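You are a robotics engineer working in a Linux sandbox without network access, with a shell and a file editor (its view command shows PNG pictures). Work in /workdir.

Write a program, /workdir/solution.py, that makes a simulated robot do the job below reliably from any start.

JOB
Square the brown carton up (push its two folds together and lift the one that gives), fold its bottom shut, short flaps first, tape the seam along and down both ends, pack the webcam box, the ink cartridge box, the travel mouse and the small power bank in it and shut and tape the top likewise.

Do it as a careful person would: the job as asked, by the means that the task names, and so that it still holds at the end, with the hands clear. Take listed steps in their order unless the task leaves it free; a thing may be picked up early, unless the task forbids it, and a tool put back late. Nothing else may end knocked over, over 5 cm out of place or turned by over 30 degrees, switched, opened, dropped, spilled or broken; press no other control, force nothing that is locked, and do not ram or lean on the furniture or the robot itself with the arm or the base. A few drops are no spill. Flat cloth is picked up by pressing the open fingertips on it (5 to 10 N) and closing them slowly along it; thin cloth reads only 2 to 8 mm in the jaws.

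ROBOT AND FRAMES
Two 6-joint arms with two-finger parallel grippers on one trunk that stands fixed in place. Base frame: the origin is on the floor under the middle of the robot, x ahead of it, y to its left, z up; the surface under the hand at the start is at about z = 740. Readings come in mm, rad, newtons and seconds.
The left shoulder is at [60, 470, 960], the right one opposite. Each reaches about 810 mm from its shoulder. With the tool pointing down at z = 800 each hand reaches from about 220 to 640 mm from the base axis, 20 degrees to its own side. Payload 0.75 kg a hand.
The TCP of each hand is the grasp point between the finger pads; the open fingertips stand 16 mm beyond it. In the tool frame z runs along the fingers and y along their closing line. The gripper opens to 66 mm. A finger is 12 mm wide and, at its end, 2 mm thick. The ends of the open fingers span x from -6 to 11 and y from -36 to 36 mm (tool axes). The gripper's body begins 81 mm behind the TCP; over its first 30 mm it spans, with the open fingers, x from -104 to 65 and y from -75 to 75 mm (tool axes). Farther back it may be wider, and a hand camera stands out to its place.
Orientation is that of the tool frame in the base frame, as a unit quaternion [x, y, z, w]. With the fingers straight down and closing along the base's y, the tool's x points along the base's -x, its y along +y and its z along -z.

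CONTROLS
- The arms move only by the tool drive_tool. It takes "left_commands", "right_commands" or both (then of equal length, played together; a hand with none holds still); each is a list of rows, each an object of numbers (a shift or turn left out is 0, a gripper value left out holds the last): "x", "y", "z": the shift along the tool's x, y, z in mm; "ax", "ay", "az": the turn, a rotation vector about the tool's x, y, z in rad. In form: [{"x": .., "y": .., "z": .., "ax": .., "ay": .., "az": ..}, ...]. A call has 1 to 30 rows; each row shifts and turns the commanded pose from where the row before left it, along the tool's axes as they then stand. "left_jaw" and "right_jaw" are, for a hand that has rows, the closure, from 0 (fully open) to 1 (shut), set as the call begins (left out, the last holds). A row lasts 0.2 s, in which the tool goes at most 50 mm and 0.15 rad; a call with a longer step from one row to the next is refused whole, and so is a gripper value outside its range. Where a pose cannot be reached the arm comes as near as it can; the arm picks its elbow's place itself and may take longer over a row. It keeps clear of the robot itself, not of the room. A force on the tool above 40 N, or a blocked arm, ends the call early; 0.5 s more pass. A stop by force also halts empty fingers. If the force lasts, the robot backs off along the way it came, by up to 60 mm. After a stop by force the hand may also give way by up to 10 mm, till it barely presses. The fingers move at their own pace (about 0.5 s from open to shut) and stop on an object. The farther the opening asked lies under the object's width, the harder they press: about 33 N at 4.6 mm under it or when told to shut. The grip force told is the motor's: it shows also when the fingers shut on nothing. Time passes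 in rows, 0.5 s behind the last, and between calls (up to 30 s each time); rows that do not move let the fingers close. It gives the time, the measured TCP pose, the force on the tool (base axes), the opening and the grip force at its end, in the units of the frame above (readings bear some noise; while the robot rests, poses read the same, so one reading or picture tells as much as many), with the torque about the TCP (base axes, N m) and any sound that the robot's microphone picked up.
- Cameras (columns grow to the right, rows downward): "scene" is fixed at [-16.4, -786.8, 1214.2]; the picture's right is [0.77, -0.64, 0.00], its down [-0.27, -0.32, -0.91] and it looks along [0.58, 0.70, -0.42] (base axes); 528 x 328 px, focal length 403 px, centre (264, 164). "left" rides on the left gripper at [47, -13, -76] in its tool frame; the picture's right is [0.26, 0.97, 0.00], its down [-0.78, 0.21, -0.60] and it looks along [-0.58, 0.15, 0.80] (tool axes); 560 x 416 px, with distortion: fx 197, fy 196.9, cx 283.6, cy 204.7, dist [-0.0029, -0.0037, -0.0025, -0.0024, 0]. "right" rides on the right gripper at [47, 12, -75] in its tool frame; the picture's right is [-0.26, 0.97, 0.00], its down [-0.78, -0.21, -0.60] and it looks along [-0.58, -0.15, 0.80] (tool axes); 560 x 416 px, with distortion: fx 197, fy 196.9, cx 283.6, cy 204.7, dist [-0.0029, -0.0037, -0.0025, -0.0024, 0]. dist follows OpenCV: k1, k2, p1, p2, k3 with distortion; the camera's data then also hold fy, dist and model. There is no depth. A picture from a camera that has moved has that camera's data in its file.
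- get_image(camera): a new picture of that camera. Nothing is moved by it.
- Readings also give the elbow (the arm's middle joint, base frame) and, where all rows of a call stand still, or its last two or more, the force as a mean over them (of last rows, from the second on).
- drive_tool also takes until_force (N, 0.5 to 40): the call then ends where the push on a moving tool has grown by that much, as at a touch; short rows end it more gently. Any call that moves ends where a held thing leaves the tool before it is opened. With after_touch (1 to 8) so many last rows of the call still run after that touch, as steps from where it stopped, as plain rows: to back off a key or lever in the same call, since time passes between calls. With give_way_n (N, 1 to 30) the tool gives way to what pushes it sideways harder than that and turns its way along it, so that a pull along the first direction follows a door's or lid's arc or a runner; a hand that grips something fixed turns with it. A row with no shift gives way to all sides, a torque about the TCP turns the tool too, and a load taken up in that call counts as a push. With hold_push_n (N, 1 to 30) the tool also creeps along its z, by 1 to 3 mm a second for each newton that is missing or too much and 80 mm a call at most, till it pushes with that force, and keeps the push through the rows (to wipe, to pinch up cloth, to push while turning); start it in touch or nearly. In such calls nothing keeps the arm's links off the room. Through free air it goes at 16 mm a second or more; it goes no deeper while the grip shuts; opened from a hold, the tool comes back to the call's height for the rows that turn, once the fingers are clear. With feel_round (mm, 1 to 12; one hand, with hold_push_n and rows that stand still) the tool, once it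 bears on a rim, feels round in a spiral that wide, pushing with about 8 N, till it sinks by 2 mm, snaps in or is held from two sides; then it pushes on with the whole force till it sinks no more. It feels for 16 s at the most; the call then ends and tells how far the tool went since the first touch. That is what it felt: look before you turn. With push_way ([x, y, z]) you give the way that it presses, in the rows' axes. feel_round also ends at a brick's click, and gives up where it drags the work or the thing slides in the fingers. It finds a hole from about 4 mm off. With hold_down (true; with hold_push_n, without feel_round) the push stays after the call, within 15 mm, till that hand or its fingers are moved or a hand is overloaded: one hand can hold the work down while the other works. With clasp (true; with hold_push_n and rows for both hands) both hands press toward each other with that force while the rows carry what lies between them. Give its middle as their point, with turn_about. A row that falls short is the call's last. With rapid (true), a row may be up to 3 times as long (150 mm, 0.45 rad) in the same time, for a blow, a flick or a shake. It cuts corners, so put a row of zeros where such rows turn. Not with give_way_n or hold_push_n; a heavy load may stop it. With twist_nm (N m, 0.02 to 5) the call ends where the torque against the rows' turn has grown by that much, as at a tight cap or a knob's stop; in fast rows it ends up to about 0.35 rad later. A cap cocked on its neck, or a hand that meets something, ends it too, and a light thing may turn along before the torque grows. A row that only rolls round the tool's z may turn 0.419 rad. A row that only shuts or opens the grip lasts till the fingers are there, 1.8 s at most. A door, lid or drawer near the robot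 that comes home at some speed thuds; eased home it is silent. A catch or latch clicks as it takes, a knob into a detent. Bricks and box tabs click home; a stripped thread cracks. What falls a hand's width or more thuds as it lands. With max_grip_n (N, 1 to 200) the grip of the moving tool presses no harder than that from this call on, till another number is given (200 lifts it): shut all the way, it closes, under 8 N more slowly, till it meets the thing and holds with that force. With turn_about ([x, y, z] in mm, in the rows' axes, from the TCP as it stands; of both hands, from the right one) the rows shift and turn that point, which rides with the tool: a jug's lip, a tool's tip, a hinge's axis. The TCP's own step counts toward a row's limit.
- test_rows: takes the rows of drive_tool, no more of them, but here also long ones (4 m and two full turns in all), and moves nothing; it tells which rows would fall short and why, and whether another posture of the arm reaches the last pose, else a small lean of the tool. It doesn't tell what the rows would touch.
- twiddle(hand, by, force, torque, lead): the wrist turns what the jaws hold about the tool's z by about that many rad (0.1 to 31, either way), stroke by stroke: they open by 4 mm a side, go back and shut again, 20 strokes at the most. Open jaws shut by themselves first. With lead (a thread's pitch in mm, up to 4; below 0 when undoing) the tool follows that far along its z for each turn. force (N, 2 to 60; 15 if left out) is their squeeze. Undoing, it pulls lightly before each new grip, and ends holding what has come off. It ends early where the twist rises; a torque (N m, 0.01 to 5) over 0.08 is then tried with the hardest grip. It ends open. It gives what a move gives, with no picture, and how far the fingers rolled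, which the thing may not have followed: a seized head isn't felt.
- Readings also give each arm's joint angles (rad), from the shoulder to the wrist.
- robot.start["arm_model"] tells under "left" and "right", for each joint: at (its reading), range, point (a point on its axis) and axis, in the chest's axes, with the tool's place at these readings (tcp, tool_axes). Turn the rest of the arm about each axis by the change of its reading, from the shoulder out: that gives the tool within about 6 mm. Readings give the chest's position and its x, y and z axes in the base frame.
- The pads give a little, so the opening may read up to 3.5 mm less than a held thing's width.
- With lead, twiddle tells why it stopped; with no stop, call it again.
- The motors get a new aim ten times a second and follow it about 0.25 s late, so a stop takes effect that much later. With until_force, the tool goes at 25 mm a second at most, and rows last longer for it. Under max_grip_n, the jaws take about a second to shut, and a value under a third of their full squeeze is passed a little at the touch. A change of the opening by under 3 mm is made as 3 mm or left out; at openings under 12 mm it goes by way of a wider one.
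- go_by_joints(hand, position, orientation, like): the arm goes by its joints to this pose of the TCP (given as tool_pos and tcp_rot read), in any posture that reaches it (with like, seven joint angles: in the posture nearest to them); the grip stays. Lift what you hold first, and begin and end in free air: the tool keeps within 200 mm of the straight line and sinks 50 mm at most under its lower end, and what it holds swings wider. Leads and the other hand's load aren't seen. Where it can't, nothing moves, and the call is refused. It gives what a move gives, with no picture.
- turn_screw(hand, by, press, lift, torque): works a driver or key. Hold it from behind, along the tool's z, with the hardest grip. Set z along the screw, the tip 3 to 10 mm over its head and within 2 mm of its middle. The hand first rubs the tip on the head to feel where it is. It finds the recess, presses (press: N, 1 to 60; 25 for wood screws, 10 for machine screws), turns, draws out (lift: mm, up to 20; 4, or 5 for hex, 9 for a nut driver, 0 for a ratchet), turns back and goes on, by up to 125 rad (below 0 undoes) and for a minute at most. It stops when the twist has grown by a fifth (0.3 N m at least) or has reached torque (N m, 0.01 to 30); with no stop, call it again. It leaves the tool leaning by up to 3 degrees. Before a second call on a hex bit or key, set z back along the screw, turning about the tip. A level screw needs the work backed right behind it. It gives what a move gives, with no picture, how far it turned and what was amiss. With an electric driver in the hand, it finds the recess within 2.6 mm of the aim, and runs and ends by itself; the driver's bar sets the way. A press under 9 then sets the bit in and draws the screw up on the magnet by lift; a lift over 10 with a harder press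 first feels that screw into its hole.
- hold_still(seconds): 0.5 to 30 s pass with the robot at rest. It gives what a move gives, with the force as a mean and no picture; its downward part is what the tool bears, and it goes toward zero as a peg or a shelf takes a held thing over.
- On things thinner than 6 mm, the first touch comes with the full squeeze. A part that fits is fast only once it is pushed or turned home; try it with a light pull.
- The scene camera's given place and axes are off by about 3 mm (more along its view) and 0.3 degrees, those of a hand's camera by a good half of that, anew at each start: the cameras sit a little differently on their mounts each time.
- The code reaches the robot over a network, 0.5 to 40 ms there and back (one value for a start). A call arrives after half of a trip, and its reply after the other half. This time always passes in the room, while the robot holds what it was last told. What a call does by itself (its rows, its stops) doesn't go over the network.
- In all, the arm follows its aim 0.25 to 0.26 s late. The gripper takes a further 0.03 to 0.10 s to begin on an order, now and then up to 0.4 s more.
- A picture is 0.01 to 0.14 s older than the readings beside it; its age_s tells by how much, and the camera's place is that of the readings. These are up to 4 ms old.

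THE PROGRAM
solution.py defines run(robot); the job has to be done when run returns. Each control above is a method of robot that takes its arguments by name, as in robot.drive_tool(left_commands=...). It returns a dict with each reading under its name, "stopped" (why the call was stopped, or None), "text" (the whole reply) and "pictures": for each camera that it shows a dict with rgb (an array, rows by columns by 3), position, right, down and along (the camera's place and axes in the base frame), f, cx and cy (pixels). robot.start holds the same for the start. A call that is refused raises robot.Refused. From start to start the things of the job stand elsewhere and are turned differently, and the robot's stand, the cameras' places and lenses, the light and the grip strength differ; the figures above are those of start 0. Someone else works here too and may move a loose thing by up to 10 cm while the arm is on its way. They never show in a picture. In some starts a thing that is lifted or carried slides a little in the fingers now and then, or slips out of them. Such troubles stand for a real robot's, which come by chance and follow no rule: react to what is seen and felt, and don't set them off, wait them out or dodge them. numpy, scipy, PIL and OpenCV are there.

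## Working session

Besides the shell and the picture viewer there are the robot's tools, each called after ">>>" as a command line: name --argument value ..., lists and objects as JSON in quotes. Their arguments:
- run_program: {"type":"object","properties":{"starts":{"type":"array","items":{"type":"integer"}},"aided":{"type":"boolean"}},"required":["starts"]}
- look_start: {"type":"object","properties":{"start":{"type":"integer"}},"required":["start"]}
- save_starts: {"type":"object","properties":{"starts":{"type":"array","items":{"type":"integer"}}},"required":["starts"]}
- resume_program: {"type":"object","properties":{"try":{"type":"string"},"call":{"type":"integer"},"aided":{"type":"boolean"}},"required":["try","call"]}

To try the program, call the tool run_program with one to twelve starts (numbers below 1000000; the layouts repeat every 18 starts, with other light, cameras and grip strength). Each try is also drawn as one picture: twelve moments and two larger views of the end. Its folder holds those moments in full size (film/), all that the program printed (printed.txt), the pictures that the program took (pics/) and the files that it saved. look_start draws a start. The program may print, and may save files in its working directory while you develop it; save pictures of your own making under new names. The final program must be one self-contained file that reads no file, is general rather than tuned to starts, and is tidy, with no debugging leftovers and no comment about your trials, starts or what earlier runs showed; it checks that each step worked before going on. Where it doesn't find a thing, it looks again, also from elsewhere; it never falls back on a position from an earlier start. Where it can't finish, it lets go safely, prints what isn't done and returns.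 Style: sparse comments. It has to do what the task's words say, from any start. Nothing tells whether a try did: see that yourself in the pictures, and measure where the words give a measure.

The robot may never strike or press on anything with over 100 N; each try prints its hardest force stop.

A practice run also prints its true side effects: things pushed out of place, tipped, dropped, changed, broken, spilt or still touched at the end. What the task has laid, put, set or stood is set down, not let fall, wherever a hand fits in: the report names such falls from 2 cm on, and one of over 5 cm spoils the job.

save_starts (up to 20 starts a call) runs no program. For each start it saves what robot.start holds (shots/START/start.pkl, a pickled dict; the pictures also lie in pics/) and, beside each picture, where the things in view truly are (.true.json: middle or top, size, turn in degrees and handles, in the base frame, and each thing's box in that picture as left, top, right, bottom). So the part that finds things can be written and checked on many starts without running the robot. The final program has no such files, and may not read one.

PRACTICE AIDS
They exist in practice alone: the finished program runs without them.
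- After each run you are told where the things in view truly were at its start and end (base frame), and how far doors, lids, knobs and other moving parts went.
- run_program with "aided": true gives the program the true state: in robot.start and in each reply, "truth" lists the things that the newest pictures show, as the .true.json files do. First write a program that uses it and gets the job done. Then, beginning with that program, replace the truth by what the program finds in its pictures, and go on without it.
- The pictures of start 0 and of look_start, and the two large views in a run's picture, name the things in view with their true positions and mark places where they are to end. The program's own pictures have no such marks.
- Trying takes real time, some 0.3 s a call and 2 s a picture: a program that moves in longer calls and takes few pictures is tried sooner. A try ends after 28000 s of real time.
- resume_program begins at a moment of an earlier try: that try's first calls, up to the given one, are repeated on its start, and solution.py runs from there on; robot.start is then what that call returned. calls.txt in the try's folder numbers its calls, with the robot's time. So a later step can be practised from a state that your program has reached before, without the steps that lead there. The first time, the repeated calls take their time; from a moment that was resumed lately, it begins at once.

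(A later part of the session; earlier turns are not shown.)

```bash
cd /workdir && sed -n 1520,2039p solution.py
```

```text
        self.see_flaps(body.look(*CAMERAS), [2, 3], range(0, 95, 7))
        if self.carton.upper[3] < 62 or self.carton.upper[2] < 20:
            raise Setback('the long flaps have not folded')
        body.settle('left')
        body.go(left=[self.straddling(35, 25), self.straddling(65, 0), self.straddling(90, -22)], step=15, rest=1)
        body.go(right=self.finger('right', 3, 50, 90, 40, 80))
        self.carton = replace(self.carton, upper=(90, 90, 88, 88))
        height = (body.pose('left')[0] - self.straddling(90, 0)[0])[2]
        if self.see_flaps(self.watch('right'), [3], range(20, 95, 7)) < 62 or height > 16:
            raise Setback('the long flaps are not held down')

    def close_empty(self):
        for _ in range(2 * (max(self.carton.upper[2:]) < 25)):
            self.fold_short_flaps(False)
            self.see_upper_end()
            if min(self.carton.upper[:2]) > 84:
                break
        if min(self.carton.upper[:2]) < 70 and max(self.carton.upper[2:]) < 25:
            raise Setback('the short flaps do not stay down')
        self.recentre()
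        self.travel(left=self.above('left', 2, 0), right=self.above('right', 3, 0), left_jaw=1, right_jaw=1)
        lead = self.carton.upper[2] - self.carton.upper[3]
        for hands in [HANDS] if abs(lead) < 25 else zip(HANDS if lead > 0 else HANDS[::-1]):
            self.fold_long_flaps(**dict.fromkeys(hands, 0))
        self.let_rise('right', 0)
        self.fold_long_flaps(right=55)
        self.straddle(0)

    def close_packed(self):
        """The far short flap has no room to be bent in, so it is held down till a long flap lies on it."""
        if self.carton.upper[2] < 25:
            self.fold_short_flaps(True)
        else:
            self.travel(left=self.above('left', 2, -20), right=self.above('right', 3, 55), left_jaw=1, right_jaw=1)
        self.fold_long_flaps(left=-20)
        self.body.lift(105, 'right')
        self.body.go(right=self.above('right', 3, 55), rest=1)
        if self.see_flaps(self.body.look(*CAMERAS), [2], range(0, 95, 7)) < 62:
            raise Setback('a long flap is caught on the short ones')
        self.fold_long_flaps(right=55)
        self.straddle(-20)

    def see_upper_end(self):
        views = self.watch(*HANDS)
        if not self.carton.lower[0]:
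            self.see_shear(views, range(78, 109, 6))
        self.see_flaps(views, [2, 3])
        if max(self.carton.upper[2:]) < 40:
            self.see_flaps(views, [0, 1])

    def close(self):
        """Ends with the left hand holding the long flaps down."""
        self.recentre(20 if self.carton.lower[0] or min(self.carton.upper[:2]) > 75 else 65)
        if self.carton.shut:
            self.travel(left=self.straddling(90, 70), left_jaw=0)
            self.body.settle('left')
            self.body.go(left=self.straddling(90, -22), step=15, rest=1)
        elif self.carton.lower[0]:
            self.close_packed()
        else:
            self.close_empty()


class Taping(Workplace):
    """Works the tape gun, which hangs from the right hand."""

    GRASP, PINCH, HANDLE_END = vec(46, 0, -1), vec(35, 0, -2), vec(-5, 0, 0)
    CANT = 2
    WALL, RIDE = 124, 12

    def in_hand(self, pivot):
        """The gun's pose in the hand once it has swung down about the pinch."""
        rotation = rot(EY, -pivot) @ np.diag(vec(1, -1, -1))
        return -rotation @ self.PINCH, rotation

    def grip_on_gun(self, grasp):
        point, yaw = placed(grasp, self.gun), heading(self.gun[1][:, 0])
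        poses = [(point, tool(yaw + 180 + skew)) for skew in (0, 3, -3, 6, -6, 9, -9, 12, -12, 15, -15)]
        return min(poses, key=lambda pose: max(171, abs(self.right.solve(self.body.command_for('right', pose))[5])))

    @staticmethod
    def lies_near(gun, place, shift, turn):
        return (norm(placed(100 * EX, gun) - placed(100 * EX, place)) < shift
                and norm(turn_between(gun[1], place[1])) < turn)

    def see_gun(self):
        """Looks for it where it was, then round about."""
        views = []
        for x, y, distance in ((0, 0, 330), (-70, 110, 430), (-70, -90, 430)):
            self.travel(right=self.right.gaze(placed(90 * EX, self.gun) + (x, y, 0), distance, 8), right_jaw=0)
            views += self.body.look('right', 'scene')
            gun, quality = find_gun(views, self.plan)
            if quality > 0.33 and self.lies_near(gun, self.gun, 50, 30):
                break
        else:
            gun, quality = find_fallen_gun(views, self.plan)
        if quality < 0.27:
            raise Setback('the tape gun is not found')
        self.gun = gun

    def right_gun(self):
        """Sees to it that the gun lies on its plate."""
        for _ in range(4):
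            self.see_gun()
            if self.gun[1][2, 2] > 0.5:
                return
            if self.gun[1][2, 2] > -0.5:
                self.lay_gun_flat()
            elif self.approach_gun(self.HANDLE_END):
                self.turn_gun_over()
        raise Setback('the tape gun does not lie on its plate')

    def lay_gun_flat(self):
        """Takes it by the handle and leans it over toward its plate."""
        body, up, handle = self.body, self.gun[1][:, 2], placed(10 * EX, self.gun)
        edge, height = vec(*(handle - 28 * up)[:2], TABLE), max(22, handle[2] - TABLE)

        def pose(side, angle, back=0):
            turn = rot(np.cross(up, EZ), angle)
            return edge + turn @ (28 * up + (height + back) * EZ), turn @ frame(-EZ, side * up)

        side = max((1, -1), key=lambda side: min(self.right.ease(pose(side, angle)) for angle in (0, 50)))
        self.travel(right=pose(side, 0, 140))
        body.go(right=pose(side, 0, 50), rest=1)
        body.settle('right')
        body.go(right=pose(side, 0), step=15, rest=1)
        body.grip('right', 0)
        body.go(right=[pose(side, 25), pose(side, 50)], step=10, rest=1)
        body.grip('right', 60)
        body.go(right=moved(pose(side, 50, 60), 60 * EZ), step=15)

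    def turn_gun_over(self):
        """Lifts it by the handle's end, so that it hangs, and lays it down at its place the other way up."""
        body, yaw, nose = self.body, heading(self.gun_home[1][:, 0]), placed(vec(240, 0, -3), self.gun_home)
        way = [(nose + (255 * sin(pitch) + height) * EZ - 255 * cos(pitch) * toward(yaw), tool(yaw, lean))
               for pitch, height, lean in ((78, 70, 40), (78, 0, 40), (60, -4, 40), (40, -3, 30), (20, 0, 20),
                                           (0, 0, 12), (0, 100, 12))]
        body.go(right=moved(self.close_on_gun(self.HANDLE_END, 17), 320 * EZ), step=16, rest=2)
        body.grip('right', 0)
        self.travel(right=way[0])
        body.settle('right')
        body.go(right=way[1:-1], step=15, rest=1)
        body.grip('right', 66)
        self.gun = self.gun_home
        body.go(right=way[-1])

    def grips_gun(self):
        return 10 < self.body.opening('right') < 40

    def approach_gun(self, grasp):
        """Brings the open hand over the handle, and tells whether the gun is still there."""
        body = self.body
        self.travel(right=moved(self.grip_on_gun(grasp), 100 * EZ))
        body.go(right=moved(self.grip_on_gun(grasp), 55 * EZ), rest=1)
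        body.settle('right')
        freedom = np.diag(vec(12, 12, 6, 0, 0, 5))[[0, 1, 2, 5]]
        gun, quality = fit(body.look('right', 'scene'), GUN, self.gun, freedom)
        if quality > 0.3:
            self.gun = gun
        else:
            body.lift(100, 'right')
        return quality > 0.3

    def close_on_gun(self, grasp, force):
        body, grip = self.body, self.grip_on_gun(grasp)
        body.go(right=moved(grip, 35 * EZ), step=12, rest=1)
        body.settle('right', within=1.5)
        body.go(right=grip, step=10, rest=1)
        body.settle('right')
        body.grip('right', 0, force)
        if not self.grips_gun():
            raise Setback('the tape gun is not in the hand')
        return grip

    def take_gun(self, force=21):
        """Lifts it in a grip light enough for it to swing down, then grips it hard."""
        body = self.body
        for _ in range(3):
            self.right_gun()
            if self.approach_gun(self.GRASP):
                break
        else:
            raise Setback('the tape gun is not where it was seen')
        grip = self.close_on_gun(self.GRASP, force)
        self.held, self.gun_home = self.in_hand(44), self.gun_home or self.gun
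        body.load['right'] = placed(GUN_POINTS, self.held)
        body.go(right=moved(grip, 200 * EZ), step=16, rest=2)
        body.grip('right', 0)
        body.go(right=moved(grip, 250 * EZ), step=20)
        self.travel(right=ASIDE['right'])

    def see_gun_in_hand(self, views, span):
        """The gun's pose in the hand, where it turns about the pinch and may slide a little, or None."""
        hand, pinch = self.body.pose('right'), inverse(self.held)[0]
        shape = [Lump(lump.points - pinch) for lump in GUN]
        pivots = (self.pivot_of(self.held) + np.arange(-span, span + 1, 4)).clip(0, 68)
        gun = max((joined(hand, (np.zeros(3), self.in_hand(pivot)[1])) for pivot in pivots),
                  key=lambda pose: support(views, shape, pose, grain=6)[0][0])
        screens = [Lump(placed(lump.points, joined(inverse(gun), self.carton.pose))) for lump in self.carton.shape()]
        freedom = (np.kron(np.eye(2), gun[1].T) * vec(4, 0, 3, 0, 5, 0)[:, None])[::2]
        gun, quality = fit(views, shape, gun, freedom, screens)
        return joined(inverse(hand), (placed(-pinch, gun), gun[1])) if quality > 0.25 else None

    @staticmethod
    def pivot_of(held):
        return heading(placed(ROLLER, held)[[0, 2]])

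    def follow(self, view):
        """Follows the carton's small shifts in the scene camera, as the hands' cameras are too near."""
        seen, quality = (self.sighted or self.carton).fitted([view], 16, 8)
        if quality > 0.35:
            if self.sighted:
                change = joined(seen.pose, inverse(self.sighted.pose))
                self.carton = replace(self.carton, pose=joined(change, self.carton.pose))
            self.sighted = seen

    def sight(self, span=12):
        if not self.grips_gun():
            raise Setback('the tape gun has slipped out')
        views = self.body.look('left', 'scene')
        self.follow(views[-1])
        seen = self.see_gun_in_hand(views, span)
        self.held = seen or self.held
        return seen

    def fetch_gun(self):
        for force in (21, 17, 19):
            self.take_gun(force)
            self.travel(right=self.roller_at(120, 60, 4))
            if self.sight(44) and self.pivot_of(self.held) > 36:
                return
            self.return_gun()
        raise Setback('the tape gun does not hang right')

    def cant_at(self, x):
        return np.interp(x, (110, 124), (self.CANT, 0))

    def roller_at(self, x, z, lean, push=(0, 0)):
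        """The hand's pose with the roller over the seam, the handle leaning ahead, and pushing so."""
        along, across, _ = self.carton.pose[1].T
        point, force = self.carton.rim(x, 0, z), push[0] * along + push[1] * EZ
        gun = on(point, rot(across, -lean) @ np.c_[-EZ, along, -across] @ rot(EY, self.cant_at(x)), ROLLER)
        pose = self.right.bearing(joined(gun, inverse(self.held)), force, point)
        aside = (placed(ROLLER, joined(pose, self.held)) - point) @ across
        return moved(pose, -0.4 * (push[0] <= 0) * aside * across)

    def roller(self):
        """Where the roller is, measured from the middle of the upper rim."""
        point = placed(ROLLER, joined(self.body.pose('right'), self.held))
        return placed(point, inverse(self.carton.pose)) - 50.5 * EZ

    def steer(self, cant, gain=0.6):
        """Brings the roller back toward the seam and its axle back to level."""
        hand, across = self.body.pose('right'), self.carton.pose[1][:, 1]
        gun = joined(hand, self.held)
        righting = gain * (cant - np.degrees(np.arcsin(gun[1][:, 0] @ across))) * np.cross(gun[1][:, 0], across)
        lever = placed(ROLLER, gun) - hand[0]
        shift, turn = self.body.bias['right']
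        shift = shift + lever - rot(righting) @ lever - gain * np.clip(self.roller()[1], -8, 8) * across
        self.body.bias['right'] = shift, turn + righting

    def roll(self, *stages, step=12):
        """Leads the roller on, and tells whether tape has run out."""
        body = self.body
        body.heard = ''
        body.go(right=[self.roller_at(*stage) for stage in stages], step=step, rest=1)
        self.steer(self.cant_at(stages[-1][0]))
        return 'rip' in body.heard

    def hover(self, *stages):
        """Brings the roller to a place off the carton, truly in line with the seam."""
        self.body.go(right=[self.roller_at(*stage) for stage in stages], step=22, rest=1)
        self.body.settle('right')

    def lean_for(self, x, heights, leans):
        """The first of the leans that the arm reaches there, clear of the robot's deck and of what stands behind."""
        backdrop = KDTree(np.r_[self.backdrop, [vec(9999, 0, 0)] * 6])

        def margin(pose):
            points = placed(np.r_[HAND_POINTS, placed(GUN_POINTS, self.held)], pose)
            return min(self.right.ease(pose) + 5, pose[0][2] - 903, backdrop.query(points, 6)[0][:, -1].min() - 32)

        return max(leans, key=lambda lean: min(0, *(margin(self.roller_at(x, z, lean)) for z in heights)))

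    def tries(self):
        """Counts the tries at getting the tape to take; the later ones are made a little to either side."""
        for again, shift in enumerate((0, 0, 7, -14)):
            self.carton = replace(self.carton, pose=moved(self.carton.pose, shift * self.carton.pose[1][:, 1]))
            yield again
        raise Setback('the tape does not take')

    def tape_far_end(self):
        """A push across the handle pries the fingers, so it starts light and grows as the roller climbs to the top."""
        depth = -37 if self.carton.lower[0] else -41
        lean = self.lean_for(143, (10, depth - 8), range(-30, 7, 4))

        def climb(force, *heights):
            return any([self.roll((self.WALL, z, lean, (-force - more, 0))) for more, z in enumerate(heights)])

        self.hover((140, 32, lean / 2))
        for again in self.tries():
            self.hover((143, self.roller()[2] + 6, lean), (144, 10, lean))
            self.sight()
            self.hover((142, depth, lean))
            if climb(5 + 1.5 * again, depth, depth + 20) and climb(7 + 1.5 * again, 0, 20 - lean / 4):
                return self.hover((118, 32, lean / 2), (90, 30, 0))

    def over_carton(self, x, y, z, turn=50):
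        return on(self.carton.rim(x, y, z), tool(self.carton.yaw - turn, 38, -90))

    def roll_seam(self, start, goal):
        """Rolls along the top. The roller is set down afresh where it has strayed or no tape has run."""
        for again in self.tries():
            self.sight()
            x, y, z = self.roller()
            if again or z > 21 or abs(y) > 5:
                if z < 21:
                    self.hover((x, 30, 0))
                    self.sight()
                self.hover((start, 29, 0))
                self.roll((start - 5, self.RIDE, 0, (0, -15)))
            if self.roll((goal, self.RIDE, 0, (0, -15))):
                return

    def tape_top(self):
        """Once the tape holds the flaps, the left hand makes way."""
        self.roll_seam(89, 20)
        above = moved(self.body.pose('left'), 45 * EZ)
        self.body.go(left=[above, moved(above, 130 * self.carton.pose[1][:, 1]), self.over_carton(-50, 160, 100, 65)])
        self.roll_seam(36, -39)
        self.roll_seam(-24, -100)
        self.roll((max(-126, -100 - (self.roller()[0] + 105)), self.RIDE, 0, (0, -15)))

    def sight_and_hold(self):
        """The left hand looks back at the gun, then holds the carton on the seam, where the push cannot turn it."""
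        body = self.body
        body.go(left=on(vec(*self.carton.rim(-100, 45)[:2], 1025), tool(self.carton.yaw - 96, 22)), left_jaw=1, rest=1)
        self.sight()
        body.go(left=[self.over_carton(0, 50, 60), self.over_carton(0, 3, 20)], rest=1)
        body.settle('left')
        body.go(left=self.left.bearing(self.over_carton(0, 3, 0), -15 * EZ, self.carton.rim(0, 3)), step=8, rest=1)
        self.follow(*body.look('scene'))

    def tape_near_end(self):
        body, lean = self.body, self.lean_for(-self.WALL, (-50,), range(80, 55, -4))
        firm = np.clip(0.37 * body.reply['right_finger_force'], 7, 10)
        force, depth = np.interp(lean, (60, 80), (5, firm)), np.interp(lean, (60, 80), (-40, -56))

        def press(*heights, more=0):
            self.hover((-141, heights[0], lean))
            laid = [self.roll((-self.WALL, z, lean, (force + more, 0))) for z in heights]
            self.hover((-143, heights[-1], lean))
            return any(laid)

        self.hover((-104, 32, 0), (-130, 30, 30), (-143, 8, lean))
        for again in self.tries():
            self.sight_and_hold()
            if press(-14, (depth - 14) / 2, more=1.5 * again):
                break
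            self.hover((-143, 8, lean))
            body.go(left=self.over_carton(0, 50, 60))
        press(-30, depth, more=1)
        body.go(right=[self.roller_at(*stage) for stage in ((-155, -32, 55), (-175, 0, 25), (-160, 80, 0))], step=22)
        body.go(left=[self.over_carton(0, 10, 50), self.over_carton(30, 150, 120)])
        body.go(right=self.roller_at(-20, 95, 0))

    def lowering(self, skew, lean):
        """The hand's way in laying the gun down, roller first, so that it swings back to level."""
        yaw, pitch = heading(self.gun_home[1][:, 0]) + skew, self.pivot_of(self.held) - lean
        roller = placed(vec(100, 0, -3), self.gun_home) + 140 * toward(yaw)
        stages = [(pitch, 150), (pitch, 35)] + [(angle, 0) for angle in np.linspace(pitch, 0, 5)] + [(0, 100)]
        return [(roller + (208 * sin(angle) + height) * EZ - 208 * cos(angle) * toward(yaw), tool(yaw, lean, 180))
                for angle, height in stages]

    def return_gun(self):
        body = self.body

        def merit(way):
            twist = np.ptp([self.right.solve(pose)[5] for pose in way])
            return min(-10, 90 - twist, *map(self.right.ease, way))

        leans = [lean for lean in (12, 0, 24) if lean < max(1, self.pivot_of(self.held) - 3)]
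        way = max((self.lowering(*choice) for choice in product(sorted(range(-20, 21, 4), key=abs), leans)), key=merit)
        self.travel(right=ASIDE['right'])
        self.travel(right=way[0])
        body.go(right=way[1], rest=1)
        body.settle('right')
        with suppress(Setback):
            body.go(right=way[2:-1], step=15, rest=1)
        body.grip('right', 66)
        body.load['right'] = np.zeros((0, 3))
        self.held, self.gun = None, self.gun_home
        body.go(right=way[-1])

    def seal(self):
        """Up the far end, along the seam and down the near end, in one strip."""
        _, right, scene = self.watch('right')
        self.carton, self.sighted = replace(self.carton, upper=(90,) * 4), None
        self.locate([right, scene], shift=14, turn=7)
        self.follow(scene)
        self.fetch_gun()
        self.tape_far_end()
        self.tape_top()
        self.tape_near_end()
        self.return_gun()

    def tape_length(self, views, start, way, normal):
        """How far tape, which is redder than card, runs unbroken from a point of the seam."""
        carton, steps = self.carton, np.arange(8, 216, 4)
        lanes = np.outer((-12, 0, 12, -52, -38, 38, 52), EY)
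        points = carton.rim(*start) + (steps[:, None, None] * way + lanes) @ carton.pose[1].T
        covered = np.zeros(len(steps), bool)
        for view in views:
            if unit(view.position - points[0, 1]) @ carton.pose[1] @ normal > 0.15:
                tone = view.read(view.shades(), points) @ vec(1, -1, 0)
                covered |= ((np.median(tone[:, :3], axis=1) - np.median(tone[:, 3:], axis=1) > 0.05)
                            & (view.read(view.clear, points).min(axis=1) > 0.99))
        return 4 + 4 * int(np.argmin(np.r_[covered, False]))

    def tape_cover(self, views):
        self.locate(views, shift=20, turn=7)
        return [self.tape_length(views, *face) for face in (((113, 0, 0), -EZ, EX), ((108, 0, 3), -EX, EZ),
                                                            ((-113, 0, 0), -EZ, -EX))]

    def is_taped(self):
        carton = self.carton
        self.travel(left=self.left.gaze(carton.rim(-90, 0, -10), 380, 35),
                    right=self.right.gaze(carton.rim(111, 0, -20), 270, 45, carton.yaw + 125))
        far, top, near = self.tape_cover(self.body.look(*CAMERAS))
        self.watch('right')
        return top >= 204 and min(far, near) >= 36

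    def tidy_gun(self):
        self.right_gun()
        if self.lies_near(self.gun, self.gun_home, 35, 25):
            return True
        self.take_gun()
        self.return_gun()


class Job(Handling, Shaping, Closing, Taping):
    """Each step looks first and acts only if its work is not done; it returns True once it sees that it is."""

    TRIES = 7

    def steps(self):
        return [('finding the things', self.survey),
                ('clearing room for the carton', self.clear_table),
                ('squaring the carton up', self.square_up),
                ('standing it bottom up', lambda: self.stand_up(False)),
                ('shutting and taping its bottom', self.shut),
                ('laying it on its side', self.lay_down),
                ('standing it on its bottom', lambda: self.stand_up(True)),
                ('packing it', self.pack),
                ('shutting and taping its top', self.shut),
                ('putting the tape gun back', self.tidy_gun)]

    def shut(self):
        if self.carton.shut and self.is_taped():
            return True
        self.see_upper_end()
        self.close()
        self.seal()

    def withdraw(self, hand):
        pose = self.body.pose(hand)
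        back, height = -30 * pose[1][:, 2], 1020 - pose[0][2]
        if hand == 'right' and self.held:
            x, y, z = self.roller()
            back = 30 * np.sign(x) * self.carton.pose[1][:, 0] * (z < 5 and abs(y) < 110)
            height = 90 - z
        if height > 10:
            inward = 0.3 * height * toward(self.body.arms[hand].radial(pose[0]) + 180)
            self.body.go(step=20, rest=1, **{hand: [moved(pose, back), moved(pose, back + 0.7 * height * EZ),
                                                    moved(pose, back + height * EZ + inward)]})
        self.body.travel(**{hand: ASIDE[hand]})

    def back_off(self):
        """Gets the hands clear, and lays down what they hold."""
        body = self.body
        if self.held and not self.grips_gun():
            self.held, body.load['right'] = None, np.zeros((0, 3))
        if not self.carried and 1.5 < body.opening('left') < 10:
            body.grip('left', 40)
        if not self.held and body.opening('right') > 1.5:
            body.grip('right', 66)
        for hand in 2 * (HANDS[::-1] if self.held else HANDS):
            with suppress(Setback):
                self.withdraw(hand)
        if self.carried:
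            self.put_down()
        if self.held:
            self.return_gun()

    def recover(self, trouble):
        print('Setback:', trouble)
        for _ in range(3):
            with suppress(Exception):
                return self.back_off()

    def complete(self, step):
        for _ in range(self.TRIES):
            try:
                if step():
                    return True
            except Exception as trouble:
                self.recover(trouble)
        return False

    def run(self):
        steps = self.steps()
        while steps and self.complete(steps[0][1]):
            del steps[0]
        if steps:
            self.recover('no further try is left')
        print('Not done: ' + ', '.join(name for name, _ in steps) if steps else 'The job is done.')


def run(robot):
    Job(robot).run()
```

```bash
cd /workdir && for d in runs/098_* runs/099_*; do echo "$d: $(cmp -s $d/solution.py solution.py && echo same) $(grep -v 'job is done' $d/printed.txt | cut -c1-90 | tr '\n' '|')"; done
```

```text
runs/098_start120: same 
runs/098_start121: same 
runs/098_start122: same 
runs/098_start123: same Setback: stopped in row 5 (left hand): the force on the tool passed its limit at 48 N (the|
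runs/098_start124: same Setback: stopped in row 5 (left hand): the held thing left the tool; the commanded pose is|Setback: stopped in row 5 (right hand): the held thing left the tool; the commanded pose i|
runs/098_start125: same 
runs/098_start126: same 
runs/098_start127: same 
runs/098_start128: same 
runs/098_start129: same Setback: stopped in row 5 (left hand): the held thing left the tool; the commanded pose is|
runs/098_start130: same Setback: stopped in row 9 (right hand): the held thing left the tool; the commanded pose i|Setback: stopped in row 5 (left hand): the held thing left the tool; the commanded pose is|
runs/098_start131: same Setback: the long flaps are not held down|
runs/099_start132: same 
runs/099_start133: same 
runs/099_start134: same 
runs/099_start135: same 
runs/099_start136: same 
runs/099_start137: same 
runs/099_start138: same 
runs/099_start139: same 
runs/099_start140: same Setback: stopped in row 6 (left hand): the held thing left the tool; the commanded pose is|Setback: stopped in row 7 (left hand): the held thing left the tool; the commanded pose is|
runs/099_start141: same 
runs/099_start142: same 
runs/099_start143: same 
```

View /workdir/runs/099_start140/film.png

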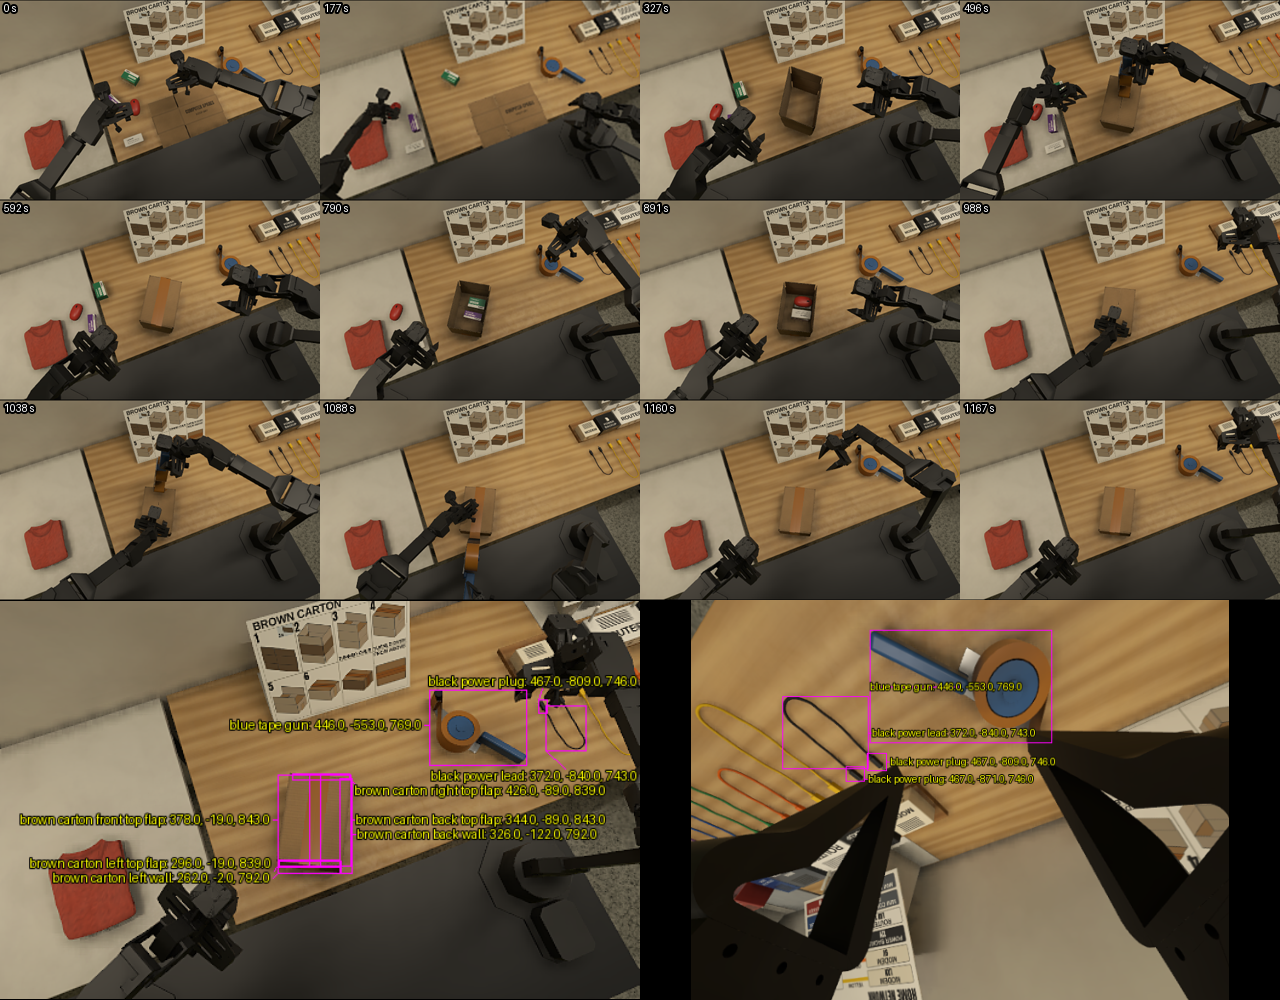

